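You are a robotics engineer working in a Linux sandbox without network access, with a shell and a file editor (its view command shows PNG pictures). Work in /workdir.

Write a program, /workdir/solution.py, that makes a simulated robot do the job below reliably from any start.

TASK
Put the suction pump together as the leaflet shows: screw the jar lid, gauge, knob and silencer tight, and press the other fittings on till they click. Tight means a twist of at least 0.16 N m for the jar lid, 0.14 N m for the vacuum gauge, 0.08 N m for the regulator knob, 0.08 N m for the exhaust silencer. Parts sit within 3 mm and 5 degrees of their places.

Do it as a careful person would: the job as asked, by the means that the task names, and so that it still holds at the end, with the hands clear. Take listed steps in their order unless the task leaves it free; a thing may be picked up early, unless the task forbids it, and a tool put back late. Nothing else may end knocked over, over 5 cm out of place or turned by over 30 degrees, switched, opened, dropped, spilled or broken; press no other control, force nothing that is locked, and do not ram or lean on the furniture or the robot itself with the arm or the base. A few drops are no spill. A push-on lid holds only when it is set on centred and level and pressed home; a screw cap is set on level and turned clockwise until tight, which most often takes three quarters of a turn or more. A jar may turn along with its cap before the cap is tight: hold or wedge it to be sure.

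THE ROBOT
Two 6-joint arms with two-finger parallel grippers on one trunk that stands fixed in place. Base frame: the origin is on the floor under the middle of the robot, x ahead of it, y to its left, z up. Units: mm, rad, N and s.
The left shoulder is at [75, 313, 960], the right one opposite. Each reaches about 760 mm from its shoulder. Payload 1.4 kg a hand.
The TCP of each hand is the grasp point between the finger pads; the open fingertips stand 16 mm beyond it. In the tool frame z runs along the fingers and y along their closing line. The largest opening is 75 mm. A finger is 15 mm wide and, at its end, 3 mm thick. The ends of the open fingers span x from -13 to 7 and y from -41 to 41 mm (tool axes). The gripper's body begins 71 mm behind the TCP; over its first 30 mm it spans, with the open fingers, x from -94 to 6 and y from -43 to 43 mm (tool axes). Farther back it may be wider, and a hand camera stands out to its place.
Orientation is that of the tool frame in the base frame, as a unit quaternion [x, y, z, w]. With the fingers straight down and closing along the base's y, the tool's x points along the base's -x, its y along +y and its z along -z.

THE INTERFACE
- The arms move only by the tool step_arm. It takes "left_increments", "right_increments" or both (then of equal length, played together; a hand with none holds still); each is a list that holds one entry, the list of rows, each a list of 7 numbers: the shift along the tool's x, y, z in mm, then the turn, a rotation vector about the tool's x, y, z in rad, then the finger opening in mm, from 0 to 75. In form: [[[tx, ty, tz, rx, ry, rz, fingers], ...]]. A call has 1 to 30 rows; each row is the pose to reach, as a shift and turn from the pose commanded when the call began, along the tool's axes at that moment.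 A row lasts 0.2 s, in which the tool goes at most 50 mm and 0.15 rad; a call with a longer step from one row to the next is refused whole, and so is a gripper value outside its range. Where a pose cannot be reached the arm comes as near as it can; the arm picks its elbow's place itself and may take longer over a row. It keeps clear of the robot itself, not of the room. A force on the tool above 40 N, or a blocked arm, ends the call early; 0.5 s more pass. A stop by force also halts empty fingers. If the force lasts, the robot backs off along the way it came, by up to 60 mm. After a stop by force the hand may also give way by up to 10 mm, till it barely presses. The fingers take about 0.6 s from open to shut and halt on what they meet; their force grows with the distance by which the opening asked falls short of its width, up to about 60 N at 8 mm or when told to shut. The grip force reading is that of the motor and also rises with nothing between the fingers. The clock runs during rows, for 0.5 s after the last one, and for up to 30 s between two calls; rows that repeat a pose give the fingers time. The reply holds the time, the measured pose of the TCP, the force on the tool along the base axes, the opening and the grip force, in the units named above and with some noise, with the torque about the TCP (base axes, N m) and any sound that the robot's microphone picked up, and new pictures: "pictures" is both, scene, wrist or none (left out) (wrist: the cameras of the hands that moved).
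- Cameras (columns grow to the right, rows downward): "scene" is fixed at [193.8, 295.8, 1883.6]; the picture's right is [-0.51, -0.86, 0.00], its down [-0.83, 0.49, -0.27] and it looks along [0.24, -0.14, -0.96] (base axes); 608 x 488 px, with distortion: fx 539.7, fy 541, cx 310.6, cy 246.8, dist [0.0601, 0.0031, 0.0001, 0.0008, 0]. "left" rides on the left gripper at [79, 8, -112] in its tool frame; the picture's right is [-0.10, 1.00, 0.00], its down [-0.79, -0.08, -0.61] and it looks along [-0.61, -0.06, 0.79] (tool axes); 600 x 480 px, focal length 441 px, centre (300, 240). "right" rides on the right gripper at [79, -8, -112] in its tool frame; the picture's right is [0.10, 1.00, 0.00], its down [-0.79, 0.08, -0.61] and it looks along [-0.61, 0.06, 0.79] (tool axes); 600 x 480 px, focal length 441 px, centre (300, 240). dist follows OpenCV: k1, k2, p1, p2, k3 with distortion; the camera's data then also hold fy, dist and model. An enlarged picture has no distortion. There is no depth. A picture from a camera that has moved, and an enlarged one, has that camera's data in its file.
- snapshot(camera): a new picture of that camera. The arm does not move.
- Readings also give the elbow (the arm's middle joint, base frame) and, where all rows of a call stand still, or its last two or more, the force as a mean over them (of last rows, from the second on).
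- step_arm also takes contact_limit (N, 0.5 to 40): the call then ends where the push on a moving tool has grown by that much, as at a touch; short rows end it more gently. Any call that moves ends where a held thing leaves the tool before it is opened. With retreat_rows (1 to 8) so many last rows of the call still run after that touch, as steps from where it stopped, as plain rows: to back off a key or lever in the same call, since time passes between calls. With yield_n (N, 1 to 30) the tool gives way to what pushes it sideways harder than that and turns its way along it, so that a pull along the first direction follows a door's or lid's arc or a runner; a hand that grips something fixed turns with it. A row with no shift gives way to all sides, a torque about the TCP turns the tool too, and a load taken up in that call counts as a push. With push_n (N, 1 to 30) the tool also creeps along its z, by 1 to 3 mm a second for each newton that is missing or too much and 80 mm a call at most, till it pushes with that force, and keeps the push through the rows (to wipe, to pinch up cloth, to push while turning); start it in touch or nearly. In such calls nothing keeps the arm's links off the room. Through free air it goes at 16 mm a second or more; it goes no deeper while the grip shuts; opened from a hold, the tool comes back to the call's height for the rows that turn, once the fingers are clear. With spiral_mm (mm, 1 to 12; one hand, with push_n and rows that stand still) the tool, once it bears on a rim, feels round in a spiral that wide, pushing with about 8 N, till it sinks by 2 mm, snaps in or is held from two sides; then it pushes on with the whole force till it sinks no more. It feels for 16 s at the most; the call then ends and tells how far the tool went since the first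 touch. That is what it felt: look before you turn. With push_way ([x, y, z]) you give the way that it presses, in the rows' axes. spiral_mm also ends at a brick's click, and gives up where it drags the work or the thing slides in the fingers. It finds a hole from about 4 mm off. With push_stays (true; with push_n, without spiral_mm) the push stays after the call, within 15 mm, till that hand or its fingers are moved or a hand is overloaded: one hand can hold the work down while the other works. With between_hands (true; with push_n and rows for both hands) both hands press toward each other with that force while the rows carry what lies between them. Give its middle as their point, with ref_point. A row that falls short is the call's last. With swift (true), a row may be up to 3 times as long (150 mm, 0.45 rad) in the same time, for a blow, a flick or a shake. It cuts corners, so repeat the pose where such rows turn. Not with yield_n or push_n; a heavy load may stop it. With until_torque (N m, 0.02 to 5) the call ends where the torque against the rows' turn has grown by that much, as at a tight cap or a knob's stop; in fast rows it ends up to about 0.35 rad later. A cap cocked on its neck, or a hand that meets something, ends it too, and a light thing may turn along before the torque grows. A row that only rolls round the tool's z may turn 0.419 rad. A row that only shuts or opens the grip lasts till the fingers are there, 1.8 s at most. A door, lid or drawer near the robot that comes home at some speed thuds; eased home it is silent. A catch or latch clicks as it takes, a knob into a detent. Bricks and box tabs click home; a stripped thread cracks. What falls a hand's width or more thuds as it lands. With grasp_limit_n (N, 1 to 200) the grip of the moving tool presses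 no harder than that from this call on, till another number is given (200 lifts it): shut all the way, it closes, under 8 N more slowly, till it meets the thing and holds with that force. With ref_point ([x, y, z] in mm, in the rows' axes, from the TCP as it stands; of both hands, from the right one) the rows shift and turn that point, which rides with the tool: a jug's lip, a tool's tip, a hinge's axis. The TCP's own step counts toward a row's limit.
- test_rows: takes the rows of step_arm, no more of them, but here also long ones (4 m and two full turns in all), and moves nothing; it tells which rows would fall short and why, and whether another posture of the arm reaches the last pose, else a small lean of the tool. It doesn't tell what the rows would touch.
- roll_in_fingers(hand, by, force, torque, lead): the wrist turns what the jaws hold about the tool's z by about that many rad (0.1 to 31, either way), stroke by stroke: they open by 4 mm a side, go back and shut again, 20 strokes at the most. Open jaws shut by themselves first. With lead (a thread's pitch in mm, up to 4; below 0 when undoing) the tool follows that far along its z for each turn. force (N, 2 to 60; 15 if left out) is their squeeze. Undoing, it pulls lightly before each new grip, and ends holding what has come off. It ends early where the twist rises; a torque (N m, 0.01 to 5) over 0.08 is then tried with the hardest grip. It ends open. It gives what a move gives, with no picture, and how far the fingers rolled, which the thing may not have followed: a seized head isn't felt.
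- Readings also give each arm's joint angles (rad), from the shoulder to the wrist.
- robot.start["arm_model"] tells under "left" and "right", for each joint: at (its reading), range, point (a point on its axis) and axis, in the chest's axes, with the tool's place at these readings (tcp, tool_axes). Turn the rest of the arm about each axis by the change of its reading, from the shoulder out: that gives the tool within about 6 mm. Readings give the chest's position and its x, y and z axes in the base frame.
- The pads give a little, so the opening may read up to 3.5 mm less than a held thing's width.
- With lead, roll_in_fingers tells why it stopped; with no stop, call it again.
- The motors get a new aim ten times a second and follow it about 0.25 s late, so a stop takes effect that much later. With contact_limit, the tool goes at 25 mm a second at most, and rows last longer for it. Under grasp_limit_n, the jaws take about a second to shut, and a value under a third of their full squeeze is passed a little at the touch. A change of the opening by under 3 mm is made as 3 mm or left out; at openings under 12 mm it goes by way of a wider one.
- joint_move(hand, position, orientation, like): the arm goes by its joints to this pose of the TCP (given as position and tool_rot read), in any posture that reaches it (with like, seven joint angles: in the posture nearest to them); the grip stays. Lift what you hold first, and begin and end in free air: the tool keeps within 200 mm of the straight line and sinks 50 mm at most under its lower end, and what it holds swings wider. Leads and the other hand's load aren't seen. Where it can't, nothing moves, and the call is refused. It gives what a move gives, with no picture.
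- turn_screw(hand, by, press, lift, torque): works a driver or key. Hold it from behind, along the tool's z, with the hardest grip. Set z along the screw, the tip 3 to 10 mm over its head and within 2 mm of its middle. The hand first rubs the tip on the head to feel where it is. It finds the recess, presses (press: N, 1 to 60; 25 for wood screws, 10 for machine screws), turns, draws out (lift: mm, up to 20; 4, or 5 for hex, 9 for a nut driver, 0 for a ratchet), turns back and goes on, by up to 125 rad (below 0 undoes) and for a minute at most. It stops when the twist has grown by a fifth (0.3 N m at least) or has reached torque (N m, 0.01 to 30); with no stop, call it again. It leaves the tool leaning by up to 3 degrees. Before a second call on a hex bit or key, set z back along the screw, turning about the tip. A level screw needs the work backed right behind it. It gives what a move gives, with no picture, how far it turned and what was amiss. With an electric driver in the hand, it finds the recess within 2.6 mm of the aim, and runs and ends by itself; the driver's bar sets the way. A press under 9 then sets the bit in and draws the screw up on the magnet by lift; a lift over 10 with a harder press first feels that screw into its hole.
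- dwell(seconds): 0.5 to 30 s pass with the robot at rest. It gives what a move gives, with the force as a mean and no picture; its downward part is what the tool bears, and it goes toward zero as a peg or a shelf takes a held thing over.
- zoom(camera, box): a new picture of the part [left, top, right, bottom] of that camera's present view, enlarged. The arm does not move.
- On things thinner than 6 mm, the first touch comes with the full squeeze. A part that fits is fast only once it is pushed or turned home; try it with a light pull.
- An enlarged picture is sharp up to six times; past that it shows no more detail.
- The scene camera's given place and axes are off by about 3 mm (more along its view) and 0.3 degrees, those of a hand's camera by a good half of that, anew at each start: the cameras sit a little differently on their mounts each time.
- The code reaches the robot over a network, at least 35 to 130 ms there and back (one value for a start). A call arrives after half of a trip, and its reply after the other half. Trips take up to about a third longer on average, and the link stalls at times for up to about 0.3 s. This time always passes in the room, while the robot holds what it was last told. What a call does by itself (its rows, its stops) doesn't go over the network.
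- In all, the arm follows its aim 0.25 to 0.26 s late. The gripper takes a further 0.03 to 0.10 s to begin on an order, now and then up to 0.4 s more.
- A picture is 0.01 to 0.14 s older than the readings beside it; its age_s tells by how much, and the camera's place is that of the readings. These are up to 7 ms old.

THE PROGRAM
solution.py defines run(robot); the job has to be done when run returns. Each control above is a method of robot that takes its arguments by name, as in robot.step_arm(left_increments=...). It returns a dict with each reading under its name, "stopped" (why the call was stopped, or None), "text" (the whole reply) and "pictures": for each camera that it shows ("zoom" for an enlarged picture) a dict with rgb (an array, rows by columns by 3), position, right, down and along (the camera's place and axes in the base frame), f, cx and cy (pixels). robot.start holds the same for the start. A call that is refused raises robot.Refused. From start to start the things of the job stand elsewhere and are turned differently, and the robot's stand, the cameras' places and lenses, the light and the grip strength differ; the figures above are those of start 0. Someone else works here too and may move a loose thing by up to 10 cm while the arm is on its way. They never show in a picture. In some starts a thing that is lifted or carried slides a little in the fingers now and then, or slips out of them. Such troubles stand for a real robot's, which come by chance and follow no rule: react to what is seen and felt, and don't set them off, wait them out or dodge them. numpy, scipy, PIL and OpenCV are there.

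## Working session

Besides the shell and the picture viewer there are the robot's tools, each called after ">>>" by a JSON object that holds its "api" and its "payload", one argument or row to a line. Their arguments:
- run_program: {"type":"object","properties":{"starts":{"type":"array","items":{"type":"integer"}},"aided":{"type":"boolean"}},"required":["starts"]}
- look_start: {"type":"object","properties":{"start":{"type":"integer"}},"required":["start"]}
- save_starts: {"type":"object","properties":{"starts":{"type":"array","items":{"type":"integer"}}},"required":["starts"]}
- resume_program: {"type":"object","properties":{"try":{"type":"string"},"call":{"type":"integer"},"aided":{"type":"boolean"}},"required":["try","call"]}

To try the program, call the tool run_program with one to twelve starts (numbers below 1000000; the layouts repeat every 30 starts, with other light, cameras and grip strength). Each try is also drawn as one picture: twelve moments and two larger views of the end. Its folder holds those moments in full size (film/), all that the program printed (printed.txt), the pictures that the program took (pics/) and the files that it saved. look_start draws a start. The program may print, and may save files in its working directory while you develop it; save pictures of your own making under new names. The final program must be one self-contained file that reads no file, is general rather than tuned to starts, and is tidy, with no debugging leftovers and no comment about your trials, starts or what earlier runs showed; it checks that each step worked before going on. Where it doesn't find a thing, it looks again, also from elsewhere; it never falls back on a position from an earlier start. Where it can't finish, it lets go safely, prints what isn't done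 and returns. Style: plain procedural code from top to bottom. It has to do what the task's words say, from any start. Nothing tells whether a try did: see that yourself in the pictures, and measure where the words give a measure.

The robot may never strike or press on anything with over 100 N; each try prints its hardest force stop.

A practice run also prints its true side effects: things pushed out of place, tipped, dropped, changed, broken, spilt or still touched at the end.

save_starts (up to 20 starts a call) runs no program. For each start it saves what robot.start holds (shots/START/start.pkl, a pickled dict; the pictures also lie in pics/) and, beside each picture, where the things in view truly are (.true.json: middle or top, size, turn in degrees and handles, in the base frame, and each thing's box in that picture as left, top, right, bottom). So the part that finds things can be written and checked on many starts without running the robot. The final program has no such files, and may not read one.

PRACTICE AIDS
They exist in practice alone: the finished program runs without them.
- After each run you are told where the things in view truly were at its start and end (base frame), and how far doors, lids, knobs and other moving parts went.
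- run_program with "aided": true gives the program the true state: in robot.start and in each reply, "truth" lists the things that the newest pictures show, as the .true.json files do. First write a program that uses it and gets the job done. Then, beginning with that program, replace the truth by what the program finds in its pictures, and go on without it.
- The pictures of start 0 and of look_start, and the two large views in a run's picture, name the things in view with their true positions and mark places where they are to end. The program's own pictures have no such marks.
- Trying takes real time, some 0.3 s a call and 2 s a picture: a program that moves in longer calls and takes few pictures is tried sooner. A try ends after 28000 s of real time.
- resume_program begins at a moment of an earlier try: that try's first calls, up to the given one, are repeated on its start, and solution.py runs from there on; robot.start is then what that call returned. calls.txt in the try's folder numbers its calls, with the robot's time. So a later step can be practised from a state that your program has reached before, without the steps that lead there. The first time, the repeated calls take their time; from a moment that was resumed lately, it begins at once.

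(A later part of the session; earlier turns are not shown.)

```bash
cd /workdir && cat src/a_geom.py src/b_shapes.py src/b2_colours.py
```

```text
"""Assembles the suction pump with two arms, guided by models fitted to the pictures.

Poses are 4 x 4 matrices in the base frame; lengths are in mm and angles in rad.
"""
from itertools import combinations

import cv2
import numpy as np
from scipy.ndimage import gaussian_filter
from scipy.optimize import minimize
from scipy.spatial.transform import Rotation

# ---------------------------------------------------------------- poses and arm kinematics

HANDS = ("left", "right")
SIDE = {"left": 1, "right": -1}
OTHER = {"left": "right", "right": "left"}
JOINT_LOW = np.array([-2.583, -1.536, 0.035, -1.536, 0.035, -2.059])
JOINT_HIGH = np.array([3.019, 2.059, 3.054, 1.536, 3.107, 2.059])
WRIST_TO_TCP = np.array([44.0, 0.0, 166.3])
PAD = np.array([-1.5, 0, 8])
FLANGE = np.array([[0.0, 0, 1], [0, 1, 0], [-1, 0, 0]])
DOWN = np.diag([-1.0, 1, -1])
UP = np.array([0.0, 0, 1])


def rot_axis(k, angle):
    """The turn about the k-th axis, for one angle or an array of them."""
    i, j = (k + 1) % 3, (k + 2) % 3
    R = np.zeros(np.shape(angle) + (3, 3))
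    R[..., k, k] = 1
    R[..., i, i] = R[..., j, j] = np.cos(angle)
    R[..., j, i] = np.sin(angle)
    R[..., i, j] = -R[..., j, i]
    return R


def rot_x(angle):
    return rot_axis(0, angle)


def rot_y(angle):
    return rot_axis(1, angle)


def rot_z(angle):
    return rot_axis(2, angle)


def rot_about(vector):
    return cv2.Rodrigues(np.array(vector, float))[0]


def rot_vector(R):
    return Rotation.from_matrix(R).as_rotvec()


def swing(a, b):
    """The shortest turn from one direction to another."""
    return rot_about(unit(np.cross(a, b)) * np.arctan2(length(np.cross(a, b)), a @ b))


def pose(R=None, p=(0, 0, 0)):
    R = np.eye(3) if R is None else R
    T = np.zeros(np.broadcast_shapes(R.shape[:-2], np.shape(p)[:-1]) + (4, 4))
    T[..., :3, :3], T[..., :3, 3], T[..., 3, 3] = R, p, 1
    return T


def inverse(T):
    return np.linalg.inv(T)


def apply(T, points):
    """Points carried by one pose, or by each of a stack of poses."""
    if T.ndim > 2:
        return points @ np.swapaxes(T[..., :3, :3], -1, -2) + T[..., None, :3, 3]
    return np.asarray(points, float) @ T[:3, :3].T + T[:3, 3]


def shifted(T, shift):
    return pose(T[..., :3, :3], T[..., :3, 3] + shift)


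def nudged(T, step):
    """T shifted by step[:3] and turned about its own origin by step[3:], in base axes."""
    return pose(rot_about(step[3:]) @ T[:3, :3], T[:3, 3] + step[:3])


def difference(A, B):
    """The step that nudges B to A."""
    return np.r_[A[:3, 3] - B[:3, 3], rot_vector(A[:3, :3] @ B[:3, :3].T)]


def unit(v):
    v = np.asarray(v, float)
    return v / (np.linalg.norm(v, axis=-1, keepdims=True) + 1e-12)


def length(v):
    return float(np.linalg.norm(v))


def heading(T):
    return np.arctan2(T[1, 0], T[0, 0])


def tilt(T):
    return np.arccos(np.clip(T[2, 2], -1, 1))


def wrapped(a, period=2 * np.pi):
    return (a + period / 2) % period - period / 2


def shoulder(hand):
    return np.array([60.0, 300.0 * SIDE[hand], 960.0])


def chain(hand, q):
    """The tool's pose, and a point on and the direction of each joint's axis."""
    s = SIDE[hand]
    R1 = rot_z(-s * q[..., 0])
    R2 = R1 @ rot_y(q[..., 1])
    R3 = R2 @ rot_y(q[..., 2] - np.pi / 2)
    R4 = R3 @ rot_y(q[..., 3])
    R5 = R4 @ rot_z(s * (q[..., 4] - np.pi / 2))
    R6 = R5 @ rot_x(-s * q[..., 5]) @ FLANGE
    links = [0 * R1[..., 0], 20 * R1[..., 0], 264 * R2[..., 2], R3 @ (245, 0, 60), 74 * R4[..., 0], 0 * R1[..., 0]]
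    points = shoulder(hand) + np.cumsum(np.stack(links, -2), -2)
    axes = np.stack([-s * R1[..., 2], R1[..., 1], R1[..., 1], R1[..., 1], s * R4[..., 2], -s * R5[..., 0]], -2)
    return pose(R6, points[..., 5, :] + R6 @ WRIST_TO_TCP), points, axes


def forward(hand, q):
    return chain(hand, q)[0]


def jacobian(hand, q, point=(0, 0, 0)):
    """How each joint shifts a point of the tool, and turns the tool."""
    T, hinges, axes = chain(hand, q)
    return np.swapaxes(np.concatenate([np.cross(axes, apply(T, np.array([point])) - hinges), axes], -1), -1, -2)


def joints_for(hand, T):
    """Joint angles for one tool pose or a stack of them; NaN where the arm is too short."""
    s = SIDE[hand]
    R = T[..., :3, :3]
    w = T[..., :3, 3] - R @ WRIST_TO_TCP - shoulder(hand)
    bearing = np.arctan2(w[..., 1], w[..., 0])
    M = R @ FLANGE.T
    c, n = np.cos(bearing)[..., None], np.sin(bearing)[..., None]
    ahead, across = c * M[..., 0, :] + n * M[..., 1, :], c * M[..., 1, :] - n * M[..., 0, :]
    pitch = np.arctan2(-M[..., 2, 0], ahead[..., 0])
    r = np.hypot(w[..., 0], w[..., 1]) - 20 - 74 * np.cos(pitch)
    z = w[..., 2] + 74 * np.sin(pitch)
    upper, fore = 264, np.hypot(245, 60)
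    cosine = (r * r + z * z - upper ** 2 - fore ** 2) / (2 * upper * fore)
    bend = np.arccos(np.where(np.abs(cosine) < 1, cosine, np.nan))
    q2 = np.arctan2(r, z) - np.arctan2(fore * np.sin(bend), upper + fore * np.cos(bend))
    q3 = bend + np.arctan2(60, 245)
    q5 = np.pi / 2 + s * np.arcsin(np.clip(across[..., 0], -1, 1))
    q6 = s * np.arctan2(across[..., 2], across[..., 1])
    return np.stack([-s * bearing, q2, q3, pitch - q2 - q3 + np.pi / 2, q5, q6], -1)


# ---------------------------------------------------------------- shapes of the things

TABLE_Z = 740.0
(BARE, TEAL, CREAM, DARK, BLUE, BRASS, WHITE, GREY, GLASS, RED, ORANGE, YELLOW, GREEN, PURPLE, SKY, BRONZE, STEEL,
 BLACK, CASE, SLATE) = range(20)


def loft(rings, colours):
    """A skin of quads over successive rings of points, with one colour or one for each band."""
    rings = np.array(rings, float)
    count, n = rings.shape[:2]
    beside = np.roll(rings, -1, 1)
    quads = np.stack([rings[:-1], beside[:-1], beside[1:], rings[1:]], 2).reshape(-1, 4, 3)
    normals = unit(np.cross(quads[:, 2] - quads[:, 0], quads[:, 3] - quads[:, 1]))
    colour = np.repeat(np.broadcast_to(colours, count - 1), n)
    index = np.arange(len(quads)).reshape(count - 1, n)
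    faces = np.vstack([np.c_[index[1:].ravel(), index[:-1].ravel()], np.c_[np.roll(index, 1, 1).ravel(), index.ravel()]])
    sharp = ((normals[faces[:, 0]] * normals[faces[:, 1]]).sum(1) < 0.88) | (colour[faces[:, 0]] != colour[faces[:, 1]])
    return {"quads": quads, "normals": normals, "colour": colour, "faces": faces, "sharp": sharp,
            "a": np.vstack([rings[1:-1].reshape(-1, 3), rings[:-1].reshape(-1, 3)]),
            "b": np.vstack([beside[1:-1].reshape(-1, 3), rings[1:].reshape(-1, 3)])}


def circle(radius, n):
    t = np.arange(n) * 2 * np.pi / n
    return (1 + (np.pi / n) ** 2 / 3) * radius * np.c_[np.cos(t), np.sin(t), np.zeros(n)]


def lathe(profile, colours, at=(0, 0, 0), turn=None):
    """A round body from (radius, height) pairs, listed upward along its outside."""
    n = 32 if max(r for r, _ in profile) > 11 else 20
    return loft([apply(pose(turn, at), circle(r, n) + (0, 0, z)) for r, z in profile], colours)


def slab(half_x, half_y, corner, profile, colours, at=(0, 0, 0), turn=None):
    """A box with rounded corners from (inset, height) pairs; an inset of None closes a face."""
    n = 6 if corner else 1
    t = (np.arange(4)[:, None] * np.pi / 2 + np.linspace(0, np.pi / 2, n)).ravel()
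    signs = np.repeat([[1, 1], [-1, 1], [-1, -1], [1, -1]], n, 0)
    rings = []
    for inset, z in profile:
        xy = np.zeros((4 * n, 2))
        if inset is not None:
            r = max(corner - inset, 0) if corner else 0
            xy = signs * (half_x - inset - r, half_y - inset - r) + r * np.c_[np.cos(t), np.sin(t)]
        rings.append(apply(pose(turn, at), np.c_[xy, np.full(4 * n, z)]))
    return loft(rings, colours)


def socket(outer, mouth, bore, height, colour, at):
    return lathe([(bore, 0), (outer, 0), (outer, height), (mouth, height), (bore, height - mouth + bore - 0.1),
                  (bore, 0), (outer, 0)], colour, at)


def peg(radius, height, colour, at):
    return lathe([(0, 0), (radius, 0), (radius, height - 1.8), (radius - 1.3, height), (0, height)], colour, at)


def drum(radius, low, high, x=0, y=0):
    """An upright cylinder for clearance tests: middle, half sizes and corner radius."""
    return (x, y, (low + high) / 2, radius, radius, (high - low) / 2, radius)


def block(half_x, half_y, low, high, x=0, y=0, corner=0):
    return (x, y, (low + high) / 2, half_x, half_y, (high - low) / 2, corner)


def shape(lofts, bulk):
    """The lofts are what cameras see of a thing, the bulk is what hands keep clear of."""
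    starts = np.cumsum([0] + [len(piece["quads"]) for piece in lofts])
    whole = {key: np.concatenate([piece[key] for piece in lofts]) for key in lofts[0]}
    whole["faces"] = np.concatenate([piece["faces"] + start for piece, start in zip(lofts, starts)])
    corners = np.unique(whole["quads"].reshape(-1, 3).round(2), axis=0)
    middle = (corners.min(0) + corners.max(0)) / 2
    whole.update(groups=list(zip(starts[:-1], starts[1:])), bulk=np.array(bulk, float), corners=corners, middle=middle,
                 radius=np.linalg.norm(corners - middle, axis=1).max())
    return whole


BASE, DECK = 20.3, 103.8
POCKET, HOLSTER_SOCKET, FILTER_PORT = (-87.8, 0.0, BASE), (-111.8, 54.0, BASE), (-4.8, 0.0, DECK)
KNOB_STUD, GAUGE_STUD, SILENCER_STUD = (38.1, -50.0, DECK), (102.0, -42.0, DECK), (108.0, 24.0, DECK)
HANDLE_SOCKETS, PUMP_BALANCE = ((3.2, 59.9, DECK), (87.1, 59.9, DECK)), (40.0, 0.0, 0.0)


def pump_shape():
    lofts = [slab(134.8, 74.8, 13, [(None, 4.5), (0, 4.5), (0, 18), (2, BASE), (None, BASE)], DARK),
             slab(86.4, 74, 13, [(None, BASE), (0, BASE), (0, DECK - 4), (3.3, DECK), (None, DECK)], CREAM, (47.5, 0, 0)),
             slab(32.3, 32.3, 0, [(3.9, 0), (0, 0), (0, 34.7), (1, 34.7), (3.9, 31.7), (3.9, 0), (0, 0)], DARK, POCKET),
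             socket(15.8, 14.8, 12.2, 24.7, DARK, HOLSTER_SOCKET), socket(10.7, 8.6, 6.2, 12.2, BLUE, FILTER_PORT),
             peg(3.9, 11.4, BRASS, KNOB_STUD), peg(6.1, 11.4, BRASS, GAUGE_STUD), peg(5, 11.4, BRASS, SILENCER_STUD)]
    lofts += [socket(9.2, 8.4, 5.8, 15.1, DARK, at) for at in HANDLE_SOCKETS]
    bulk = [block(135, 75, 0, 21, corner=13), block(86.5, 74, 0, DECK, 47.6, 0, 13), block(32.3, 32.3, 0, 55, *POCKET[:2]),
            drum(16, 0, 45, *HOLSTER_SOCKET[:2]), drum(10.7, 90, 116, *FILTER_PORT[:2]), drum(4, 90, 114.5, *KNOB_STUD[:2]),
            drum(6, 90, 114.5, *GAUGE_STUD[:2]), drum(5, 90, 114.5, *SILENCER_STUD[:2])]
    return shape(lofts, bulk + [drum(9.2, 90, 119, *at[:2]) for at in HANDLE_SOCKETS])


def tray_shape(sockets, pegs):
    lofts = [slab(130, 150, 12.8, [(None, 0), (0.2, 0), (0, 11.7), (3.7, 11.7), (4, 6), (4.5, 5), (5.5, 4.3), (7, 4), (None, 4)],
                  TEAL)]
    lofts += [socket(r, r - 2.4, r - 2.8, h, TEAL, (x, y, 4)) for x, y, r, h in sockets]
    lofts += [peg(r, h, TEAL, (x, y, 4)) for x, y, r, h in pegs]
    bulk = [block(130, 150, -20, 4, corner=12)] + [drum(r, 0, 4 + h, x, y) for x, y, r, h in sockets + pegs]
    bulk += [block(2, 150, 0, 12, s * 128, 0) for s in (-1, 1)] + [block(130, 2, 0, 12, 0, s * 148) for s in (-1, 1)]
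    return shape(lofts, bulk)


def pipe_shape(bend=9.5, tube=5.9):
    stations = [(0, -41.5, 20)]
    for side, angles in ((-1, np.linspace(0, np.pi / 2, 6)), (1, np.linspace(np.pi / 2, np.pi, 6))):
        stations += [(a, side * (41.5 - bend) - bend * np.cos(a), 47.2 - tube - bend + bend * np.sin(a)) for a in angles]
    stations.append((np.pi, 41.5, 20))
    lofts = [loft([apply(pose(rot_y(a), (x, 0, z)), circle(tube, 16)) for a, x, z in stations], SKY)]
    for x, r, bore, colour in ((-41.5, 7.7, 4.2, BLUE), (41.5, 9, 5.7, WHITE)):
        lofts.append(lathe([(0, 14), (bore, 14), (bore, 2.5), (r - 1, 0), (r, 0), (r, 17), (tube + 0.3, 20), (0, 20)],
                           colour, (x, 0, 0)))
    return shape(lofts, [block(45, 6, 36, 48, corner=6), drum(7.7, 0, 19, -41.5), drum(9.2, 0, 19, 41.5),
                         drum(6, 0, 41, -41.5), drum(6, 0, 41, 41.5)])


def handle_shape():
    lofts = [slab(50.9, 8.8, 3, [(None, 51), (3, 51), (0.9, 51.9), (0, 54), (0, 62), (0.9, 64.1), (3, 65), (None, 65)], SLATE)]
    lofts += [lathe([(0, 0), (4.3, 0), (5.4, 1.8), (5.4, 15.7), (7.9, 15.7), (7.9, 51)], SLATE, (x, 0, 0)) for x in (-42, 42)]
    bulk = [block(51, 9, 51, 65, corner=3)] + [drum(r, low, 55, x) for x in (-42, 42) for r, low in ((5.5, 0), (8, 15))]
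    return shape(lofts, bulk)


SHAPES = {
    "pump": pump_shape(),
    "jar tray": tray_shape([(85, 90, 16, 20), (85, -5, 8, 4)], [(0, -5, 19, 10), (0, -5, 12, 18), (60.3, -95, 3.2, 12)]),
    "fittings tray": tray_shape([(-87, 100, 9.5, 15.5), (-3, 100, 9.5, 15.5), (85, 100, 7.3, 39.5), (-85, 5, 10.4, 14)],
                                [(-70.3, -100, 3.2, 14), (12.9, -100, 4.3, 14)]),
    "leaflet": shape([slab(210, 2, 0, [(None, 0), (0, 0), (0, 318), (None, 318)], WHITE, (0, -94, 2), rot_x(-0.61))],
                     [block(210, 97 - 0.35 * z, z, z + 53, 0, 0.35 * z) for z in range(0, 265, 53)]),
    "jar": shape([slab(28, 28, 0, [(None, 0), (0, 0), (0, 84), (None, 84)], GLASS),
                  lathe([(20.5, 84), (24, 84), (24, 99.3), (22, 99.3), (20.5, 98), (20.5, 84)], GLASS)],
                 [block(28, 28, 0, 84), drum(24, 70, 100)]),
    "cage": shape([lathe([(0, 0), (11, 0), (12, 1.5), (12, 30), (17, 30), (19.5, 33), (19.5, 36), (24, 36), (24, 38), (12, 38),
                          (11.9, 48), (10.5, 48), (9, 45), (9, 3), (0, 3)], WHITE)],
                  [drum(12, 0, 48), drum(19.5, 30, 38), drum(24, 36, 38)]),
    "ball": shape([lathe([(7.9 * np.sin(a), 8 - 7.9 * np.cos(a)) for a in np.linspace(0, np.pi, 13)], RED)], [drum(8, 1, 15)]),
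    "gasket": shape([lathe([(14, 0), (23.8, 0), (23.8, 5), (14, 5), (14, 0), (23.8, 0)], ORANGE)], [drum(24, 0, 5)]),
    "lid": shape([lathe([(0, 22), (24.5, 22), (24.5, 2.5), (27, 0), (29, 0), (29, 24), (27.4, 26.3), (0, 26.3)], BLUE),
                  peg(4, 13.3, WHITE, (0, 0, 26.3)), peg(4, 13.3, WHITE, (0, -20.3, 26.3))],
                 [drum(29, 0, 26), drum(4, 20, 40), drum(4, 20, 40, 0, -20)]),
    "silencer": shape([lathe([(0, 11), (5.2, 11), (5.2, 2.5), (8, 0), (10.5, 0), (10.5, 11.7), (11, 11.7), (12.5, 13.5), (12.5, 36),
                              (9.6, 40), (0, 40)], [STEEL] * 5 + [BRONZE] * 5)], [drum(10.5, 0, 20), drum(12.5, 13, 40)]),
    "knob": shape([lathe([(0, 11), (4.2, 11), (4.2, 2.5), (7, 0), (9.7, 0), (9.7, 12), (12, 12), (14, 14), (14, 25.2), (12, 28),
                          (0, 28)], GREEN)], [drum(10, 0, 20), drum(14, 12, 28)]),
    "gauge": shape([lathe([(0, 11), (6.3, 11), (6.3, 2.5), (9, 0), (11.4, 0), (11.4, 12), (19, 12), (21.8, 14.5), (21.8, 28.6),
                           (20.7, 30), (19.6, 30), (0, 30)], [BRASS] * 5 + [CASE] * 5 + [WHITE])],
                   [drum(11.4, 0, 20), drum(22, 13, 30)]),
    "elbow": shape([lathe([(0, 14), (4.2, 14), (4.2, 2.5), (6.3, 0), (7, 0), (7, 23.5), (5.3, 26), (0, 26)], YELLOW),
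                    lathe([(4.5, 4), (4.5, 12), (3, 20), (0, 20)], YELLOW, (0, 0, 19.7), rot_x(np.pi / 2))],
                   [drum(7, 0, 26), block(4.5, 10, 14.5, 23.5, 0, -10)]),
    "filter": shape([lathe([(0, 0), (4.7, 0), (5.9, 1.8), (5.9, 12), (22, 16.5), (22, 19.5), (22, 23.7), (22, 26.5), (7, 32),
                            (5.4, 32), (5.4, 44), (4.2, 46), (0, 46)], [WHITE] * 5 + [GREEN] + [WHITE] * 6)],
                    [drum(5.9, 0, 46), drum(14, 14, 29.5), drum(22, 16.5, 26.5)]),
    "holster": shape([lathe([(0, 0), (10.5, 0), (11.9, 1.5), (11.9, 85), (10.4, 85), (8.6, 82.5), (8.6, 4), (0, 4)],
                            [GREY] * 6 + [BLACK])], [drum(12, 0, 85)]),
    "pipe": pipe_shape(),
    "wand": shape([lathe([(0, 0), (2.5, 0), (3.3, 2), (3.3, 62), (7.4, 72), (7.4, 120), (3.9, 124), (2.8, 138), (0, 138)], PURPLE)],
                  [drum(3.5, 0, 138), drum(7.5, 67, 122)]),
    "handle": handle_shape(),
}
TRAYS = ("jar tray", "fittings tray")
LANDMARKS = ("pump",) + TRAYS
PARTS = ("jar", "cage", "ball", "gasket", "lid", "silencer", "knob", "gauge", "elbow", "filter", "holster", "pipe", "wand",
         "handle")


def kind(colours, fold, proof, leans=()):
    """A thing's telling colours, its symmetry about its axis (0 if round), how much outline proves it, and how it may lie."""
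    rests = [np.eye(3)] + [rot_about(np.radians((*lean, 0))) for lean in leans]
    return {"colours": np.atleast_1d(colours), "period": 2 * np.pi / fold if fold else 0, "rests": rests, "proof": proof}


KINDS = {
    "pump": kind(CREAM, 1, 0.4),
    "jar tray": kind(TEAL, 2, 0.2),
    "fittings tray": kind(TEAL, 2, 0.2),
    "jar": kind(GLASS, 4, 0.3, ((90, 0),)),
    "cage": kind(WHITE, 0, 0.36, ((71, 0), (138, 0), (180, 0))),
    "ball": kind(RED, 0, 0.25),
    "gasket": kind(ORANGE, 0, 0.25),
    "lid": kind(BLUE, 1, 0.3, ((90, 0), (-152, 0), (0, 152), (0, -152))),
    "silencer": kind(BRONZE, 0, 0.25, ((90, 0), (180, 0))),
    "knob": kind(GREEN, 0, 0.3, ((73, 0), (90, 0), (180, 0))),
    "gauge": kind((WHITE, BRASS), 0, 0.28, ((54, 0), (90, 0), (180, 0))),
    "elbow": kind(YELLOW, 1, 0.3, ((18, 88), (18, -88), (180, 0))),
    "filter": kind(WHITE, 0, 0.27, ((45, 0), (132, 0))),
    "holster": kind(GREY, 0, 0.36, ((90, 0),)),
    "pipe": kind(SKY, 1, 0.32, ((96, 0), (-96, 0))),
    "wand": kind(PURPLE, 0, 0.3, ((90, 0),)),
    "handle": kind(SLATE, 2, 0.32, ((88, 0), (180, 0))),
}

# Sections of a finger from root to tip: place along the tool's z, front and back along its x, inner and outer face.
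FINGER = ((-61, 7.4, -100, 3, 24), (-49, 7.4, -100, 3, 21.5), (-39, 7.4, -68, 2.5, 16.6), (-17.3, 7.9, -35, 0.7, 6.85),
          (11.7, 6.7, -9, -0.1, 1.95), (14.0, 6.7, -4.5, -0.1, 0.9))
CAMERA_MOUNT = {hand: pose(rot_z(SIDE[hand] * 0.0975) @ rot_y(-0.6585) @ rot_z(np.pi / 2), (78, SIDE[hand] * 7.6, -112))
                for hand in HANDS}


def hand_shape(opening):
    lofts = [slab(52, 80, 0, [(None, -88), (0, -88), (0, -71), (None, -71)], BLACK, (-44, 0, 0))]
    for s in (-1, 1):
        rings = []
        for z, front, back, inner, outer in FINGER:
            low, high = sorted((s * (opening / 2 + inner), s * (opening / 2 + outer)))
            rings.append([(front, high, z), (back, high, z), (back, low, z), (front, low, z)])
        lofts.append(loft([[np.mean(rings[0], 0)] * 4] + rings + [[np.mean(rings[-1], 0)] * 4], BLACK))
        lofts.append(slab(26, 32, 0, [(None, -72), (0, -72), (0, -62), (None, -62)], BLACK, (-44 + s * 25, s * (opening / 2 - 6), 0)))
    return shape(lofts, [])

# For each colour class, in logarithms: red over green, blue over green and brightness, then the spreads of these.
COLOURS = np.array([
    (-0.005, 0.000, 4.45, 0.008, 0.007, 0.28),  # bare
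    (-0.310, 0.040, 4.15, 0.050, 0.012, 0.30),  # teal
    (0.030, -0.052, 4.50, 0.015, 0.014, 0.35),  # cream
    (-0.020, 0.030, 3.45, 0.025, 0.025, 0.30),  # dark
    (-0.390, 0.420, 3.85, 0.125, 0.075, 0.40),  # blue
    (0.240, -0.750, 4.05, 0.040, 0.170, 0.40),  # brass
    (0.023, 0.006, 4.65, 0.010, 0.008, 0.38),  # white
    (-0.055, 0.050, 4.00, 0.025, 0.011, 0.28),  # grey
    (-0.070, 0.058, 4.38, 0.035, 0.011, 0.17),  # glass
    (0.920, -0.080, 3.90, 0.160, 0.040, 0.30),  # red
    (0.570, -0.510, 4.10, 0.080, 0.080, 0.28),  # orange
    (0.170, -0.850, 4.13, 0.050, 0.220, 0.40),  # yellow
    (-0.570, -0.360, 3.80, 0.110, 0.075, 0.36),  # green
    (0.130, 0.400, 4.05, 0.065, 0.060, 0.28),  # purple
    (-0.180, 0.110, 4.42, 0.030, 0.018, 0.32),  # sky
    (0.300, -0.700, 4.00, 0.060, 0.170, 0.35),  # bronze
    (-0.020, 0.020, 4.30, 0.050, 0.030, 0.50),  # steel
    (-0.010, 0.010, 3.40, 0.025, 0.020, 0.27),  # black
    (-0.120, 0.025, 3.65, 0.080, 0.022, 0.35),  # case
    (-0.050, 0.046, 3.55, 0.060, 0.016, 0.35),  # slate
])
```

```bash
cd /workdir && cat src/c_vision.py
```

```text
# ---------------------------------------------------------------- what is known about the scene

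world = {}
arms = {}

# Each arm's calibration: its joints' offsets, play and sag, the camera's place on the hand, the arm's on the trunk.
OFFSET, PLAY, SAG, MOUNT, ROOT = (slice(6 * k, 6 * k + 6) for k in range(5))
CALIBRATION_SPREAD = np.array([0.006, 0.015, 0.02, 0.06, 0.04, 0.06] + [0.002] * 6 + [1e-6, 0.003, 0.004, 0.012, 0.012, 0.003]
                              + [2.5] * 3 + [0.003] * 3 + [12, 6, 4, 0.005, 0.012, 1e-6])
JOINT_SPREAD = np.array([0.003, 0.002, 0.002, 0.003, 0.003, 0.004])


def root_error(hand):
    root = pose(None, shoulder(hand))
    return nudged(root, arms[hand]["calibration"][ROOT]) @ inverse(root)


def mount(hand):
    return nudged(CAMERA_MOUNT[hand], arms[hand]["calibration"][MOUNT])


def weight_levers(hand, q):
    """The lever of the gripper's weight about each joint, in metres."""
    T, hinges, axes = chain(hand, q)
    return -np.cross(axes, hinges[5] + 60 * T[:3, 2] - hinges)[:, 2] / 1000


def joint_error(state):
    """True less read joint angles, for an arm as it stands or as it stood for a picture."""
    calibration = arms[state["hand"]]["calibration"]
    return calibration[OFFSET] + calibration[PLAY] * state["lag"] + calibration[SAG] * state["levers"] + state["error"]


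def tool_pose(state):
    return root_error(state["hand"]) @ forward(state["hand"], state["q"] + joint_error(state))


def camera_pose(state):
    return tool_pose(state) @ mount(state["hand"])


def put(name, T, parent=None):
    """Notes a thing's pose in the base frame, or in the frame of the hand or thing that carries it."""
    world["things"][name] = {"pose": T, "parent": parent}


def parent_of(name):
    return world["things"][name]["parent"] if name in world["things"] else None


def pose_of(name, view=None):
    if name is None:
        return np.eye(4)
    if name in HANDS:
        return tool_pose(view if view is not None and view["hand"] == name else arms[name])
    return pose_of(parent_of(name), view) @ world["things"][name]["pose"]


def middle_of(name):
    return apply(pose_of(name), SHAPES[name]["middle"])


def pass_to(name, parent):
    put(name, inverse(pose_of(parent)) @ pose_of(name), parent)


def floor_height(points):
    """The height of the table, tray floor or pump under each point."""
    height = np.full(np.shape(points)[:-1], TABLE_Z)
    for name, k in (("jar tray", 0), ("jar tray", 3), ("fittings tray", 0), ("pump", 0), ("pump", 1)):
        if name in world["things"]:
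            box = SHAPES[name]["bulk"][k]
            over = (np.abs(apply(inverse(pose_of(name)), points) - box[:3])[..., :2] < box[3:5]).all(-1)
            height = np.where(over, TABLE_Z + box[2] + box[5], height)
    return height


# ---------------------------------------------------------------- pictures and outlines


def colour_features(rgb):
    logs = np.log(rgb + 12)
    return np.stack([logs[..., 0] - logs[..., 1], logs[..., 2] - logs[..., 1], logs.mean(-1)], -1)


def likeness(features, colour, slack):
    """How well balanced pixel colours suit a colour class, from 0 to 1."""
    model = COLOURS[colour].astype(np.float32)
    return 1 / (1 + (((features - model[..., :3]) ** 2 / (model[..., 3:] ** 2 + slack ** 2)).sum(-1) / 9) ** 2)


def project(view, points):
    return points[..., :2] / np.maximum(points[..., 2:], 1) * view["f"] + view["c"]


def sample(layer, uv, outside=0):
    """Values of a picture-sized layer at the nearest pixels."""
    u, v = np.rint(uv[..., 0]).astype(int), np.rint(uv[..., 1]).astype(int)
    rows, columns = layer.shape[:2]
    inside = (u >= 3) & (v >= 3) & (u < columns - 3) & (v < rows - 3)
    return np.where(inside, layer[np.clip(v, 0, rows - 1), np.clip(u, 0, columns - 1)], outside)


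def make_view(hand, picture):
    arm = arms[hand]
    view = {key: np.copy(arm[key]) for key in ("q", "lag", "levers")}
    view.update(hand=hand, error=np.zeros(6), f=picture["f"], c=np.array([picture["cx"], picture["cy"]]) - 0.5,
                fingers=hand_shape(max(arm["opening"], 0)),
                image=cv2.GaussianBlur(picture["rgb"].astype(np.float32), (0, 0), 0.7) * arm["gain"])
    hidden = np.zeros(view["image"].shape[:2], np.uint8)
    for quad in project(view, apply(inverse(mount(hand)), view["fingers"]["quads"])):
        cv2.fillPoly(hidden, [np.rint(quad).astype(np.int32)], 1)
    view["clear"] = cv2.dilate(hidden, np.ones((9, 9), np.uint8)) == 0
    return view


def copies(views):
    """The views again, for a fit that is to leave their cameras' places as they are."""
    return [{**view, "error": view["error"].copy()} for view in views]


def balance_colours(hand, views):
    """Scales a camera's colours so that the lit table reads as a neutral 100."""
    grid = np.stack(np.meshgrid(np.arange(320, 720, 8), np.arange(-500, 600, 8), [TABLE_Z]), -1).reshape(-1, 3)
    pixels = []
    for view in views:
        uv = project(view, apply(inverse(camera_pose(view)), grid))
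        u, v = np.rint(uv[sample(view["clear"], uv, False)]).astype(int).T
        pixels.append(view["image"][v, u])
    pixels = np.concatenate(pixels)
    features = colour_features(pixels)
    kept = (np.abs(features[:, :2]).max(1) < 0.28) & (features[:, 2] > np.percentile(features[:, 2], 40))
    for reach in (0.1, 0.06, 0.04):
        kept &= np.linalg.norm(features[:, :2] - np.median(features[kept, :2], 0), axis=1) < reach
    gain = (100 / np.percentile(pixels[kept], 60, axis=0)).astype(np.float32)
    arms[hand]["gain"] = arms[hand]["gain"] * gain
    for view in views:
        view["image"] *= gain


def solids_in(view, without=()):
    """The known things as (shape, pose) in a view's camera frame."""
    to_camera = inverse(camera_pose(view))
    solids = [(SHAPES[name], to_camera @ pose_of(name, view)) for name in world["things"] if name not in without]
    other = OTHER[view["hand"]]
    return solids + ([(hand_shape(arms[other]["opening"]), to_camera @ pose_of(other))] if held_by(other) else [])


def cast(solids, rays):
    """Depth, colour class and surface normal of what each ray meets first; near ties go to the first solid."""
    depth, colour, normal = np.full(len(rays), 1e9), np.full(len(rays), BARE), np.zeros((len(rays), 3))
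    directions = unit(rays)
    for number, (solid, T) in enumerate(solids):
        near = np.flatnonzero(np.linalg.norm(np.cross(directions, apply(T, solid["middle"])), axis=1) < solid["radius"])
        if not len(near):
            continue
        quads, normals = apply(T, solid["quads"]), solid["normals"] @ T[:3, :3].T
        planes = (normals * quads[:, 0]).sum(1)
        for first, last in solid["groups"]:
            corners, chosen = quads[first:last].reshape(-1, 3), near
            if corners[:, 2].min() > 5:
                flat = corners[:, :2] / corners[:, 2:]
                chosen = near[((rays[near, :2] >= flat.min(0)) & (rays[near, :2] <= flat.max(0))).all(1)]
            if not len(chosen):
                continue
            faces = first + np.flatnonzero(planes[first:last] < 0)
            sides = np.cross(quads[faces], np.roll(quads[faces], -1, 1))
            within = rays[chosen] @ sides[:, 0].T <= 1e-9
            for k in (1, 2, 3):
                within &= rays[chosen] @ sides[:, k].T <= 1e-9
            ray, face = np.nonzero(within)
            ray, face = chosen[ray], faces[face]
            reach = planes[face] / ((normals[face] * rays[ray]).sum(1) - 1e-12) + 2.5 * (number > 0)
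            order = np.argsort(-reach)
            order = order[(reach[order] > 5) & (reach[order] < depth[ray[order]])]
            ray, face = ray[order], face[order]
            depth[ray], colour[ray], normal[ray] = reach[order], solid["colour"][face], normals[face]
    return depth, colour, normal


def outline(view, solid, T, others, spacing=3.0, masked=True):
    """Points on the visible edges of a shape at pose T in the camera frame, with the colours on their two sides."""
    facing = ((inverse(T)[:3, 3] - solid["quads"][:, 0]) * solid["normals"]).sum(1) > 0
    first, second = facing[solid["faces"]].T
    a, b = apply(T, solid["a"]), apply(T, solid["b"])
    edge = np.flatnonzero(((first != second) | (first & second & solid["sharp"])) & (a[:, 2] > 20) & (b[:, 2] > 20))
    along = project(view, b[edge]) - project(view, a[edge])
    spans = np.minimum(np.linalg.norm(along, axis=1), 1500) + 1e-9
    ends = np.cumsum(spans)
    marks = np.arange(spacing / 2, spans.sum() - 1e-6, spacing)
    k = np.searchsorted(ends, marks)
    edge, share = edge[k], 1 - (ends[k] - marks) / spans[k]
    points = a[edge] + (b[edge] - a[edge]) * share[:, None]
    line = {"edge": edge, "share": share, "points": points, "uv": project(view, points),
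            "out": unit(along[k, ::-1] * (-1, 1)) * np.where(first[edge], 1, -1)[:, None],
            "face": np.where(first[edge], solid["faces"][edge, 0], solid["faces"][edge, 1])}
    kept = sample(view["clear"] | (not masked), line["uv"], False)
    line = {key: value[kept] for key, value in line.items()}
    rays = line["points"] / line["points"][:, 2:]
    rays[:, :2] += line["out"] * 1e-5
    depth, line["outer"], normal = cast([(solid, T)] + others, rays)
    line["inner"] = solid["colour"][line["face"]]
    up = camera_pose(view)[2, :3]
    slope = np.where(depth < 1e9, normal @ up, 1) - solid["normals"][line["face"]] @ T[:3, :3].T @ up
    kept = (depth > line["points"][:, 2] - 0.5) & ((line["inner"] != line["outer"]) | (np.abs(slope) > 0.5))
    return {key: value[kept] for key, value in line.items()}


def edge_candidates(view, line, reach):
    """Offsets of picture edges across each outline point, weighted by contrast and by the colours beside them."""
    steps = np.arange(-reach - 3, reach + 4)
    profile = 0
    for aside in (-1.3, 0, 1.3):
        uv = (line["uv"] + aside * line["out"][:, ::-1] * (1, -1))[:, None] + line["out"][:, None] * steps[:, None]
        profile = profile + cv2.remap(view["image"], uv.astype(np.float32), None, cv2.INTER_LINEAR,
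                                      borderMode=cv2.BORDER_REPLICATE) / 3
    slope = np.linalg.norm(profile[:, 3:-1] - profile[:, 1:-3], axis=2)
    before, here, after = slope[:, :-2], slope[:, 1:-1], slope[:, 2:]
    peak = (here >= before) & (here > after)
    offsets = steps[3:-3] + np.where(peak, (before - after) / (2 * (before + after - 2 * here) - 1e-9), 0)
    contrast = here / (profile[:, 3:-3].mean(2) + 20)
    features = colour_features(profile)
    inner, outer = (likeness(features, line[side][:, None], 0.025) for side in ("inner", "outer"))
    suits = np.maximum(inner[:, :-6], inner[:, 1:-5]) * (0.3 + 0.7 * np.maximum(outer[:, 5:-1], outer[:, 6:]))
    return offsets, peak * suits * contrast ** 3 / (contrast ** 3 + 0.11 ** 3)


# ---------------------------------------------------------------- fitting shapes to pictures

RESTING = (100, 100, 0.3, 0.004, 0.004, 1.0)
LEANING = (10, 10, 2, 0.04, 0.04, 0.3)
TUMBLED = (10, 10, 10, 0.3, 0.3, 0.5)
STANDING = (30, 30, 0.05, 0.0002, 0.0002, 0.1)
SETTLED = (2.0, 2.0, 0.05, 0.0002, 0.0002, 0.015)
FIXED = (0.01, 0.01, 0.01, 0.0001, 0.0001, 0.0001)
WIDEST = (40, 24, 15, 9, 5, 3, 1.6, 1)
WIDE, MEDIUM, NARROW = WIDEST[1:], WIDEST[3:], WIDEST[5:]
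SCATTERED = (16, 1.6, 1)


def leverage(points, pulls, axes, origin):
    """How the edge offsets change with a shift along given axes and a turn about them at an origin."""
    return np.c_[pulls @ axes, np.cross(points - origin, pulls) @ axes]


def sensitivities(view, name, line, calibrate):
    """For each unknown that moves this outline in this view, how it does so."""
    hand, camera, inside = view["hand"], camera_pose(view), line["points"]
    pulls = np.c_[line["out"], -(line["out"] * inside[:, :2]).sum(1) / inside[:, 2]] * view["f"] / inside[:, 2:]
    points, pulls = apply(camera, inside), pulls @ camera[:3, :3].T
    effects = {}
    while name in world["things"]:
        effects[name] = leverage(points, pulls, pose_of(parent_of(name), view)[:3, :3],
                                 apply(pose_of(name, view), SHAPES[name]["middle"]))
        name = parent_of(name)
    _, hinges, axes = chain(hand, view["q"] + joint_error(view))
    joints = -(np.cross(points[:, None] - apply(root_error(hand), hinges), pulls[:, None]) * axes).sum(2) * (name != hand)
    effects[id(view["error"])] = joints
    if calibrate:
        effects[hand] = np.c_[joints, joints * view["lag"], joints * view["levers"],
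                              -leverage(points, pulls, tool_pose(view)[:3, :3], camera[:3, 3]),
                              -leverage(points, pulls, np.eye(3), shoulder(hand)) * (name != hand)]
    return effects


def edge_pulls(block, step, blur):
    """How strongly each picture edge draws the points of an outline, once the unknowns have changed by a step."""
    moved = block["effect"] @ step[block["slot"]]
    return block["weights"] * np.exp(-0.5 * ((block["offsets"] - moved[:, None]) / blur) ** 2)


def improved(blocks, stiffness, present, step, blurs):
    """The step of the unknowns that the edges draw toward, from a first guess."""
    for blur in blurs:
        normal, right = np.diag(stiffness), -stiffness * present
        for block in blocks:
            slot, effect, pulls = block["slot"], block["effect"], edge_pulls(block, step, blur)
            total = pulls.sum(1) + 1e-9
            trust = total / (total + 0.2) / (1 + 0.5 * blur ** 2)
            normal[np.ix_(slot, slot)] += effect.T @ (effect * trust[:, None])
            right[slot] += effect.T @ (trust * (pulls * block["offsets"]).sum(1) / total)
        step = np.linalg.solve(normal, right)
    return step


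def best_step(blocks, stiffness, present):
    """Improves the most promising of many random steps, so that a shadow's edge isn't taken for a thing's."""
    steps = 2 * world["random"].normal(size=(3000, len(present))) / np.sqrt(stiffness) - present
    promise = 0
    for block in blocks:
        response = np.log(0.03 + cv2.GaussianBlur(block["weights"], (17, 1), 2.5))
        width = response.shape[1]
        moved = np.rint(block["effect"] @ steps[:, block["slot"]].T).astype(int) + width // 2
        promise += np.take_along_axis(response, np.clip(moved, 0, width - 1), 1).sum(0)
    steps = [improved(blocks, stiffness, present, step, (3, 3, 2, 2, 1.6, 1.6, 1, 1)) for step in steps[np.argsort(-promise)[:120]]]
    steps += [improved(blocks, stiffness, present, 0 * present, np.repeat(WIDEST[k:], 4)) for k in (2, 3, 4, 5)]
    merits = [sum(np.log(0.2 + edge_pulls(block, step, 1).max(1)).sum() for block in blocks) for step in steps]
    return steps[np.argmax(merits - 0.4 * (present + steps) ** 2 @ stiffness)]


def fit(views, spreads, blurs=MEDIUM, calibrate=False, steady=False):
    """Moves the named things, each within its spread, and the cameras until outlines and pictures agree.

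    Returns for each thing the share of its outline that the pictures bear out, and the number of points in view.
    """
    if not views:
        return {name: (0, 0) for name in spreads}
    priors = {**spreads, **{id(view["error"]): JOINT_SPREAD / (8 if steady else 1) for view in views}}
    values = {**{name: np.zeros(6) for name in spreads}, **{id(view["error"]): view["error"] for view in views}}
    if calibrate:
        priors.update({hand: CALIBRATION_SPREAD for hand in HANDS})
        values.update({hand: arms[hand]["calibration"] for hand in HANDS})
    ends = np.cumsum([len(spread) for spread in priors.values()])
    slots = {key: np.arange(end - len(priors[key]), end) for key, end in zip(priors, ends)}
    stiffness = 1 / np.concatenate(list(priors.values())) ** 2
    begun = {name: world["things"][name]["pose"] @ pose(None, SHAPES[name]["middle"]) for name in spreads}
    origin = np.concatenate([values[key] for key in priors]) * steady
    for blur in blurs:
        blocks = []
        for view in views:
            to_camera = inverse(camera_pose(view))
            lines = {name: outline(view, SHAPES[name], to_camera @ pose_of(name, view), solids_in(view, [name]),
                                   3 if name in PARTS else 5 + blur / 2) for name in spreads}
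            if calibrate:
                line = outline(view, view["fingers"], inverse(mount(view["hand"])), [], 8, masked=False)
                tips = (apply(mount(view["hand"]), line["points"])[:, 2] > -30) & (line["outer"] != BLACK)
                lines[view["hand"]] = {key: value[tips] for key, value in line.items()}
            for name, line in lines.items():
                if len(line["uv"]) > 3:
                    effects = {key: effect for key, effect in sensitivities(view, name, line, calibrate).items() if key in slots}
                    offsets, weights = edge_candidates(view, line, int(2.2 * (min(blur, 4) if name in HANDS else blur) + 2))
                    blocks.append({"name": name, "slot": np.concatenate([slots[key] for key in effects]),
                                   "effect": np.hstack(list(effects.values())), "offsets": offsets, "weights": weights})
        present = np.concatenate([values[key] for key in priors]) - origin
        if blocks and blur == SCATTERED[0]:
            step = best_step(blocks, stiffness, present)
        else:
            step = improved(blocks, stiffness, present, 0 * present, [blur] * 5)
        for key, slot in slots.items():
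            values[key] += step[slot]
        for name, T in begun.items():
            moved = nudged(T, values[name])
            if name in PARTS and not KINDS[name]["period"]:
                moved[:3, :3] = T[:3, :3] if name == "ball" else swing(T[:3, 2], moved[:3, 2]) @ T[:3, :3]
            world["things"][name]["pose"] = moved @ pose(None, -SHAPES[name]["middle"])
    support = {name: np.concatenate([[]] + [edge_pulls(block, step, blur).max(1) for block in blocks if block["name"] == name])
               for name in spreads}
    return {name: (borne.sum() / (len(borne) + 3), len(borne)) for name, borne in support.items()}


# ---------------------------------------------------------------- searching for things


def unclaimed(view, without):
    """The pixels that neither the fingers nor known things cover."""
    mask = view["clear"].astype(np.uint8)
    for solid, T in solids_in(view, without):
        for first, last in solid["groups"]:
            corners = apply(T, solid["quads"][first:last, 0])
            if corners[:, 2].min() > 20:
                cv2.fillConvexPoly(mask, cv2.convexHull(np.rint(project(view, corners)).astype(np.int32)), 0)
    return mask


def evidence(view, name):
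    """For each colour of a thing, a picture that is positive where it shows, negative where not and 0 where hidden."""
    features = colour_features(cv2.GaussianBlur(view["image"], (0, 0), 1.2))
    open_to_view = unclaimed(view, TRAYS + (name,))
    ground = {colour: likeness(features, colour, 0.004) for colour in (BARE, TEAL)}
    layers = {}
    for colour in set(SHAPES[name]["colour"]):
        own = likeness(features, colour, 0.004)
        rival = sum(value for other, value in ground.items() if other != colour)
        layers[colour] = (own / (own + rival + 0.2) - 0.42) * open_to_view
    return layers


def work_area(points, border):
    """Whether points lie among the trays and the pump, or within a border beside or behind them."""
    corners = np.concatenate([apply(pose_of(name), SHAPES[name]["corners"]) for name in LANDMARKS])[:, :2]
    ways = circle(1, 48)[:, :2]
    limits = (corners @ ways.T).max(0) + border * np.clip(1.2 + ways[:, 0], 0, 1)
    inside = (points[..., :2] @ ways.T < limits).all(-1)
    if "leaflet" in world["things"]:
        local = apply(inverse(pose_of("leaflet")), points)
        inside &= (np.abs(local[..., 0]) > 215) | (local[..., 1] < -100)
    return inside


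def resting_pose(name, R, place):
    """A thing's pose when it lies turned by R with its middle over a place."""
    solid = SHAPES[name]
    height = floor_height(np.r_[place[:2], 0]) - (solid["corners"] @ R[2]).min() if name in PARTS else TABLE_Z
    return pose(R, np.r_[place[:2] - (R @ solid["middle"])[:2], height])


def telling_colour(name, R):
    """The first of a thing's telling colours that shows from above when it is turned by R."""
    solid = SHAPES[name]
    return max(KINDS[name]["colours"], key=lambda colour: (solid["normals"][solid["colour"] == colour] @ R[2]).max() > 0.3)


def coverage(view, layers, name, T, shifts):
    """For each shift of a thing from pose T, how much more its colours show within its outline than around it."""
    solid, to_camera = SHAPES[name], inverse(camera_pose(view))
    middle = apply(to_camera @ T, solid["middle"])
    span = np.linspace(-1.1, 1.1, 19) * solid["radius"] / middle[2]
    rays = np.stack(np.meshgrid(span, span, [0]), -1).reshape(-1, 3) + middle / middle[2]
    depth, colour, _ = cast([(solid, to_camera @ T)], rays)
    around = colour == BARE
    uv = project(view, rays * np.where(around, middle[2], depth)[:, None] + (shifts @ to_camera[:3, :3].T)[:, None])
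    within = sum(sample(layer, uv[:, colour == c]).sum(1) for c, layer in layers.items())
    return within - 0.5 * (~around).sum() * sample(layers[telling_colour(name, T[:3, :3])], uv[:, around][:, ::3]).mean(1)


def best_views(views, point, count):
    """The nearest views in which a point is not behind the fingers."""
    seen = [(view, apply(inverse(camera_pose(view)), point)) for view in views]
    seen = [(view, inside) for view, inside in seen if inside[2] > 50 and sample(view["clear"], project(view, inside), False)]
    return [view for view, inside in sorted(seen, key=lambda item: length(item[1]))[:count]]


def guesses(name, views):
    """Likely poses of a thing, best first, from where its colours lie in the views."""
    solid, kind = SHAPES[name], KINDS[name]
    layers = {id(view): evidence(view, name) for view in views}
    cells = np.stack(np.meshgrid(np.arange(130, 900, 5.0), np.arange(-620, 760, 5.0), [0]), -1)[:, :, 0]
    floor, allowed = (floor_height(cells), work_area(cells, 130)) if name in PARTS else (TABLE_Z, 1)
    span = np.linspace(-1, 1, 13) * (6 + 0.4 * solid["radius"])
    shifts = np.stack(np.meshgrid(span, span, [0]), -1).reshape(-1, 3)
    found = []
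    for R in kind["rests"]:
        colour = telling_colour(name, R)
        core = R @ solid["quads"][solid["colour"] == colour].mean((0, 1))
        cells[..., 2] = floor + core[2] - (solid["corners"] @ R[2]).min()
        votes = [sample(layers[id(view)][colour], project(view, apply(inverse(camera_pose(view)), cells))) for view in views]
        votes = (np.sum(votes, 0) - 0.4) / (np.count_nonzero(votes, 0) + 1)
        spot, around = (cv2.GaussianBlur(np.maximum(votes + 0.25, 0) ** 2, (0, 0), solid["radius"] / k) for k in (14, 5))
        votes = (spot - 0.7 * around) * allowed
        period = 2 * np.pi if R[2, 2] < 0.999 else kind["period"]
        yaws = np.linspace(0, period, int(period * min(solid["radius"], 70) / 12) + 1, endpoint=False)
        for _ in range(5 if colour == WHITE else 3):
            if votes.max() < 0.002:
                break
            peak = cells.reshape(-1, 3)[votes.argmax()].copy()
            votes[(np.linalg.norm((cells - peak)[..., :2], axis=2) < solid["radius"] + 10) | (votes < votes.max() / 8)] = 0
            near = best_views(views, peak, 4 if name in PARTS else 12)
            trials = [resting_pose(name, rot_z(yaw) @ R, peak - rot_z(yaw) @ (core - R @ solid["middle"])) for yaw in yaws]
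            scores = np.array([sum((coverage(view, layers[id(view)], name, T, shifts) for view in near), np.zeros(len(shifts)))
                               for T in trials]) / (len(near) + 1)
            best = scores.max(1)
            tops = np.flatnonzero((best >= np.roll(best, 1)) & (best >= np.roll(best, -1)) & (best > 0))
            found += [(best[k], shifted(trials[k], shifts[scores[k].argmax()])) for k in tops[np.argsort(-best[tops])[:2]]]
    return [T for score, T in sorted(found, key=lambda item: -item[0]) if score > 0.25 * max(score for score, _ in found)]


def best_of(name, poses, views, spread, blurs):
    """Fits a thing from each of several poses and keeps the best result. Returns how well that fits."""
    parent, results = parent_of(name), []
    for T in poses:
        put(name, inverse(pose_of(parent)) @ T, parent)
        share = fit(copies(views), {name: spread}, blurs, steady=True)[name][0]
        results.append((share, world["things"][name]["pose"]))
    share, T = max(results, key=lambda result: result[0])
    put(name, T, parent)
    return share


def locate(name, views):
    """Fits a loose part from about the right pose; it leans only if that fits better. Returns how well it fits."""
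    views = copies(best_views(views, middle_of(name), 4))
    share, count = fit(views, {name: RESTING}, steady=True)[name]
    resting = pose_of(name)
    leaning = fit(views, {name: LEANING}, NARROW, steady=True)[name][0] if len(views) > 1 and share > 0.15 else 0
    if leaning < share + (0 if name in ("pipe", "handle") else 0.12):
        put(name, resting)
    return max(share, leaning) * count / (count + 10)


def find(name, views):
    """Searches the views for a loose part that stands or lies flat, and notes where it is. Returns whether it was found."""
    world["things"].pop(name, None)
    results = []
    for T in guesses(name, views)[:12]:
        put(name, T)
        share = locate(name, views)
        T = world["things"].pop(name)["pose"]
        if clearance(np.c_[[apply(T, SHAPES[name]["middle"])], 0], TRAYS) > 5:
            results.append((share, T))
        if len(results) > 2 and max(share for share, _ in results) > KINDS[name]["proof"] + 0.15:
            break
    share, T = max(results, key=lambda item: item[0], default=(0, None))
    if share > KINDS[name]["proof"]:
        put(name, T)
    return name in world["things"]
```

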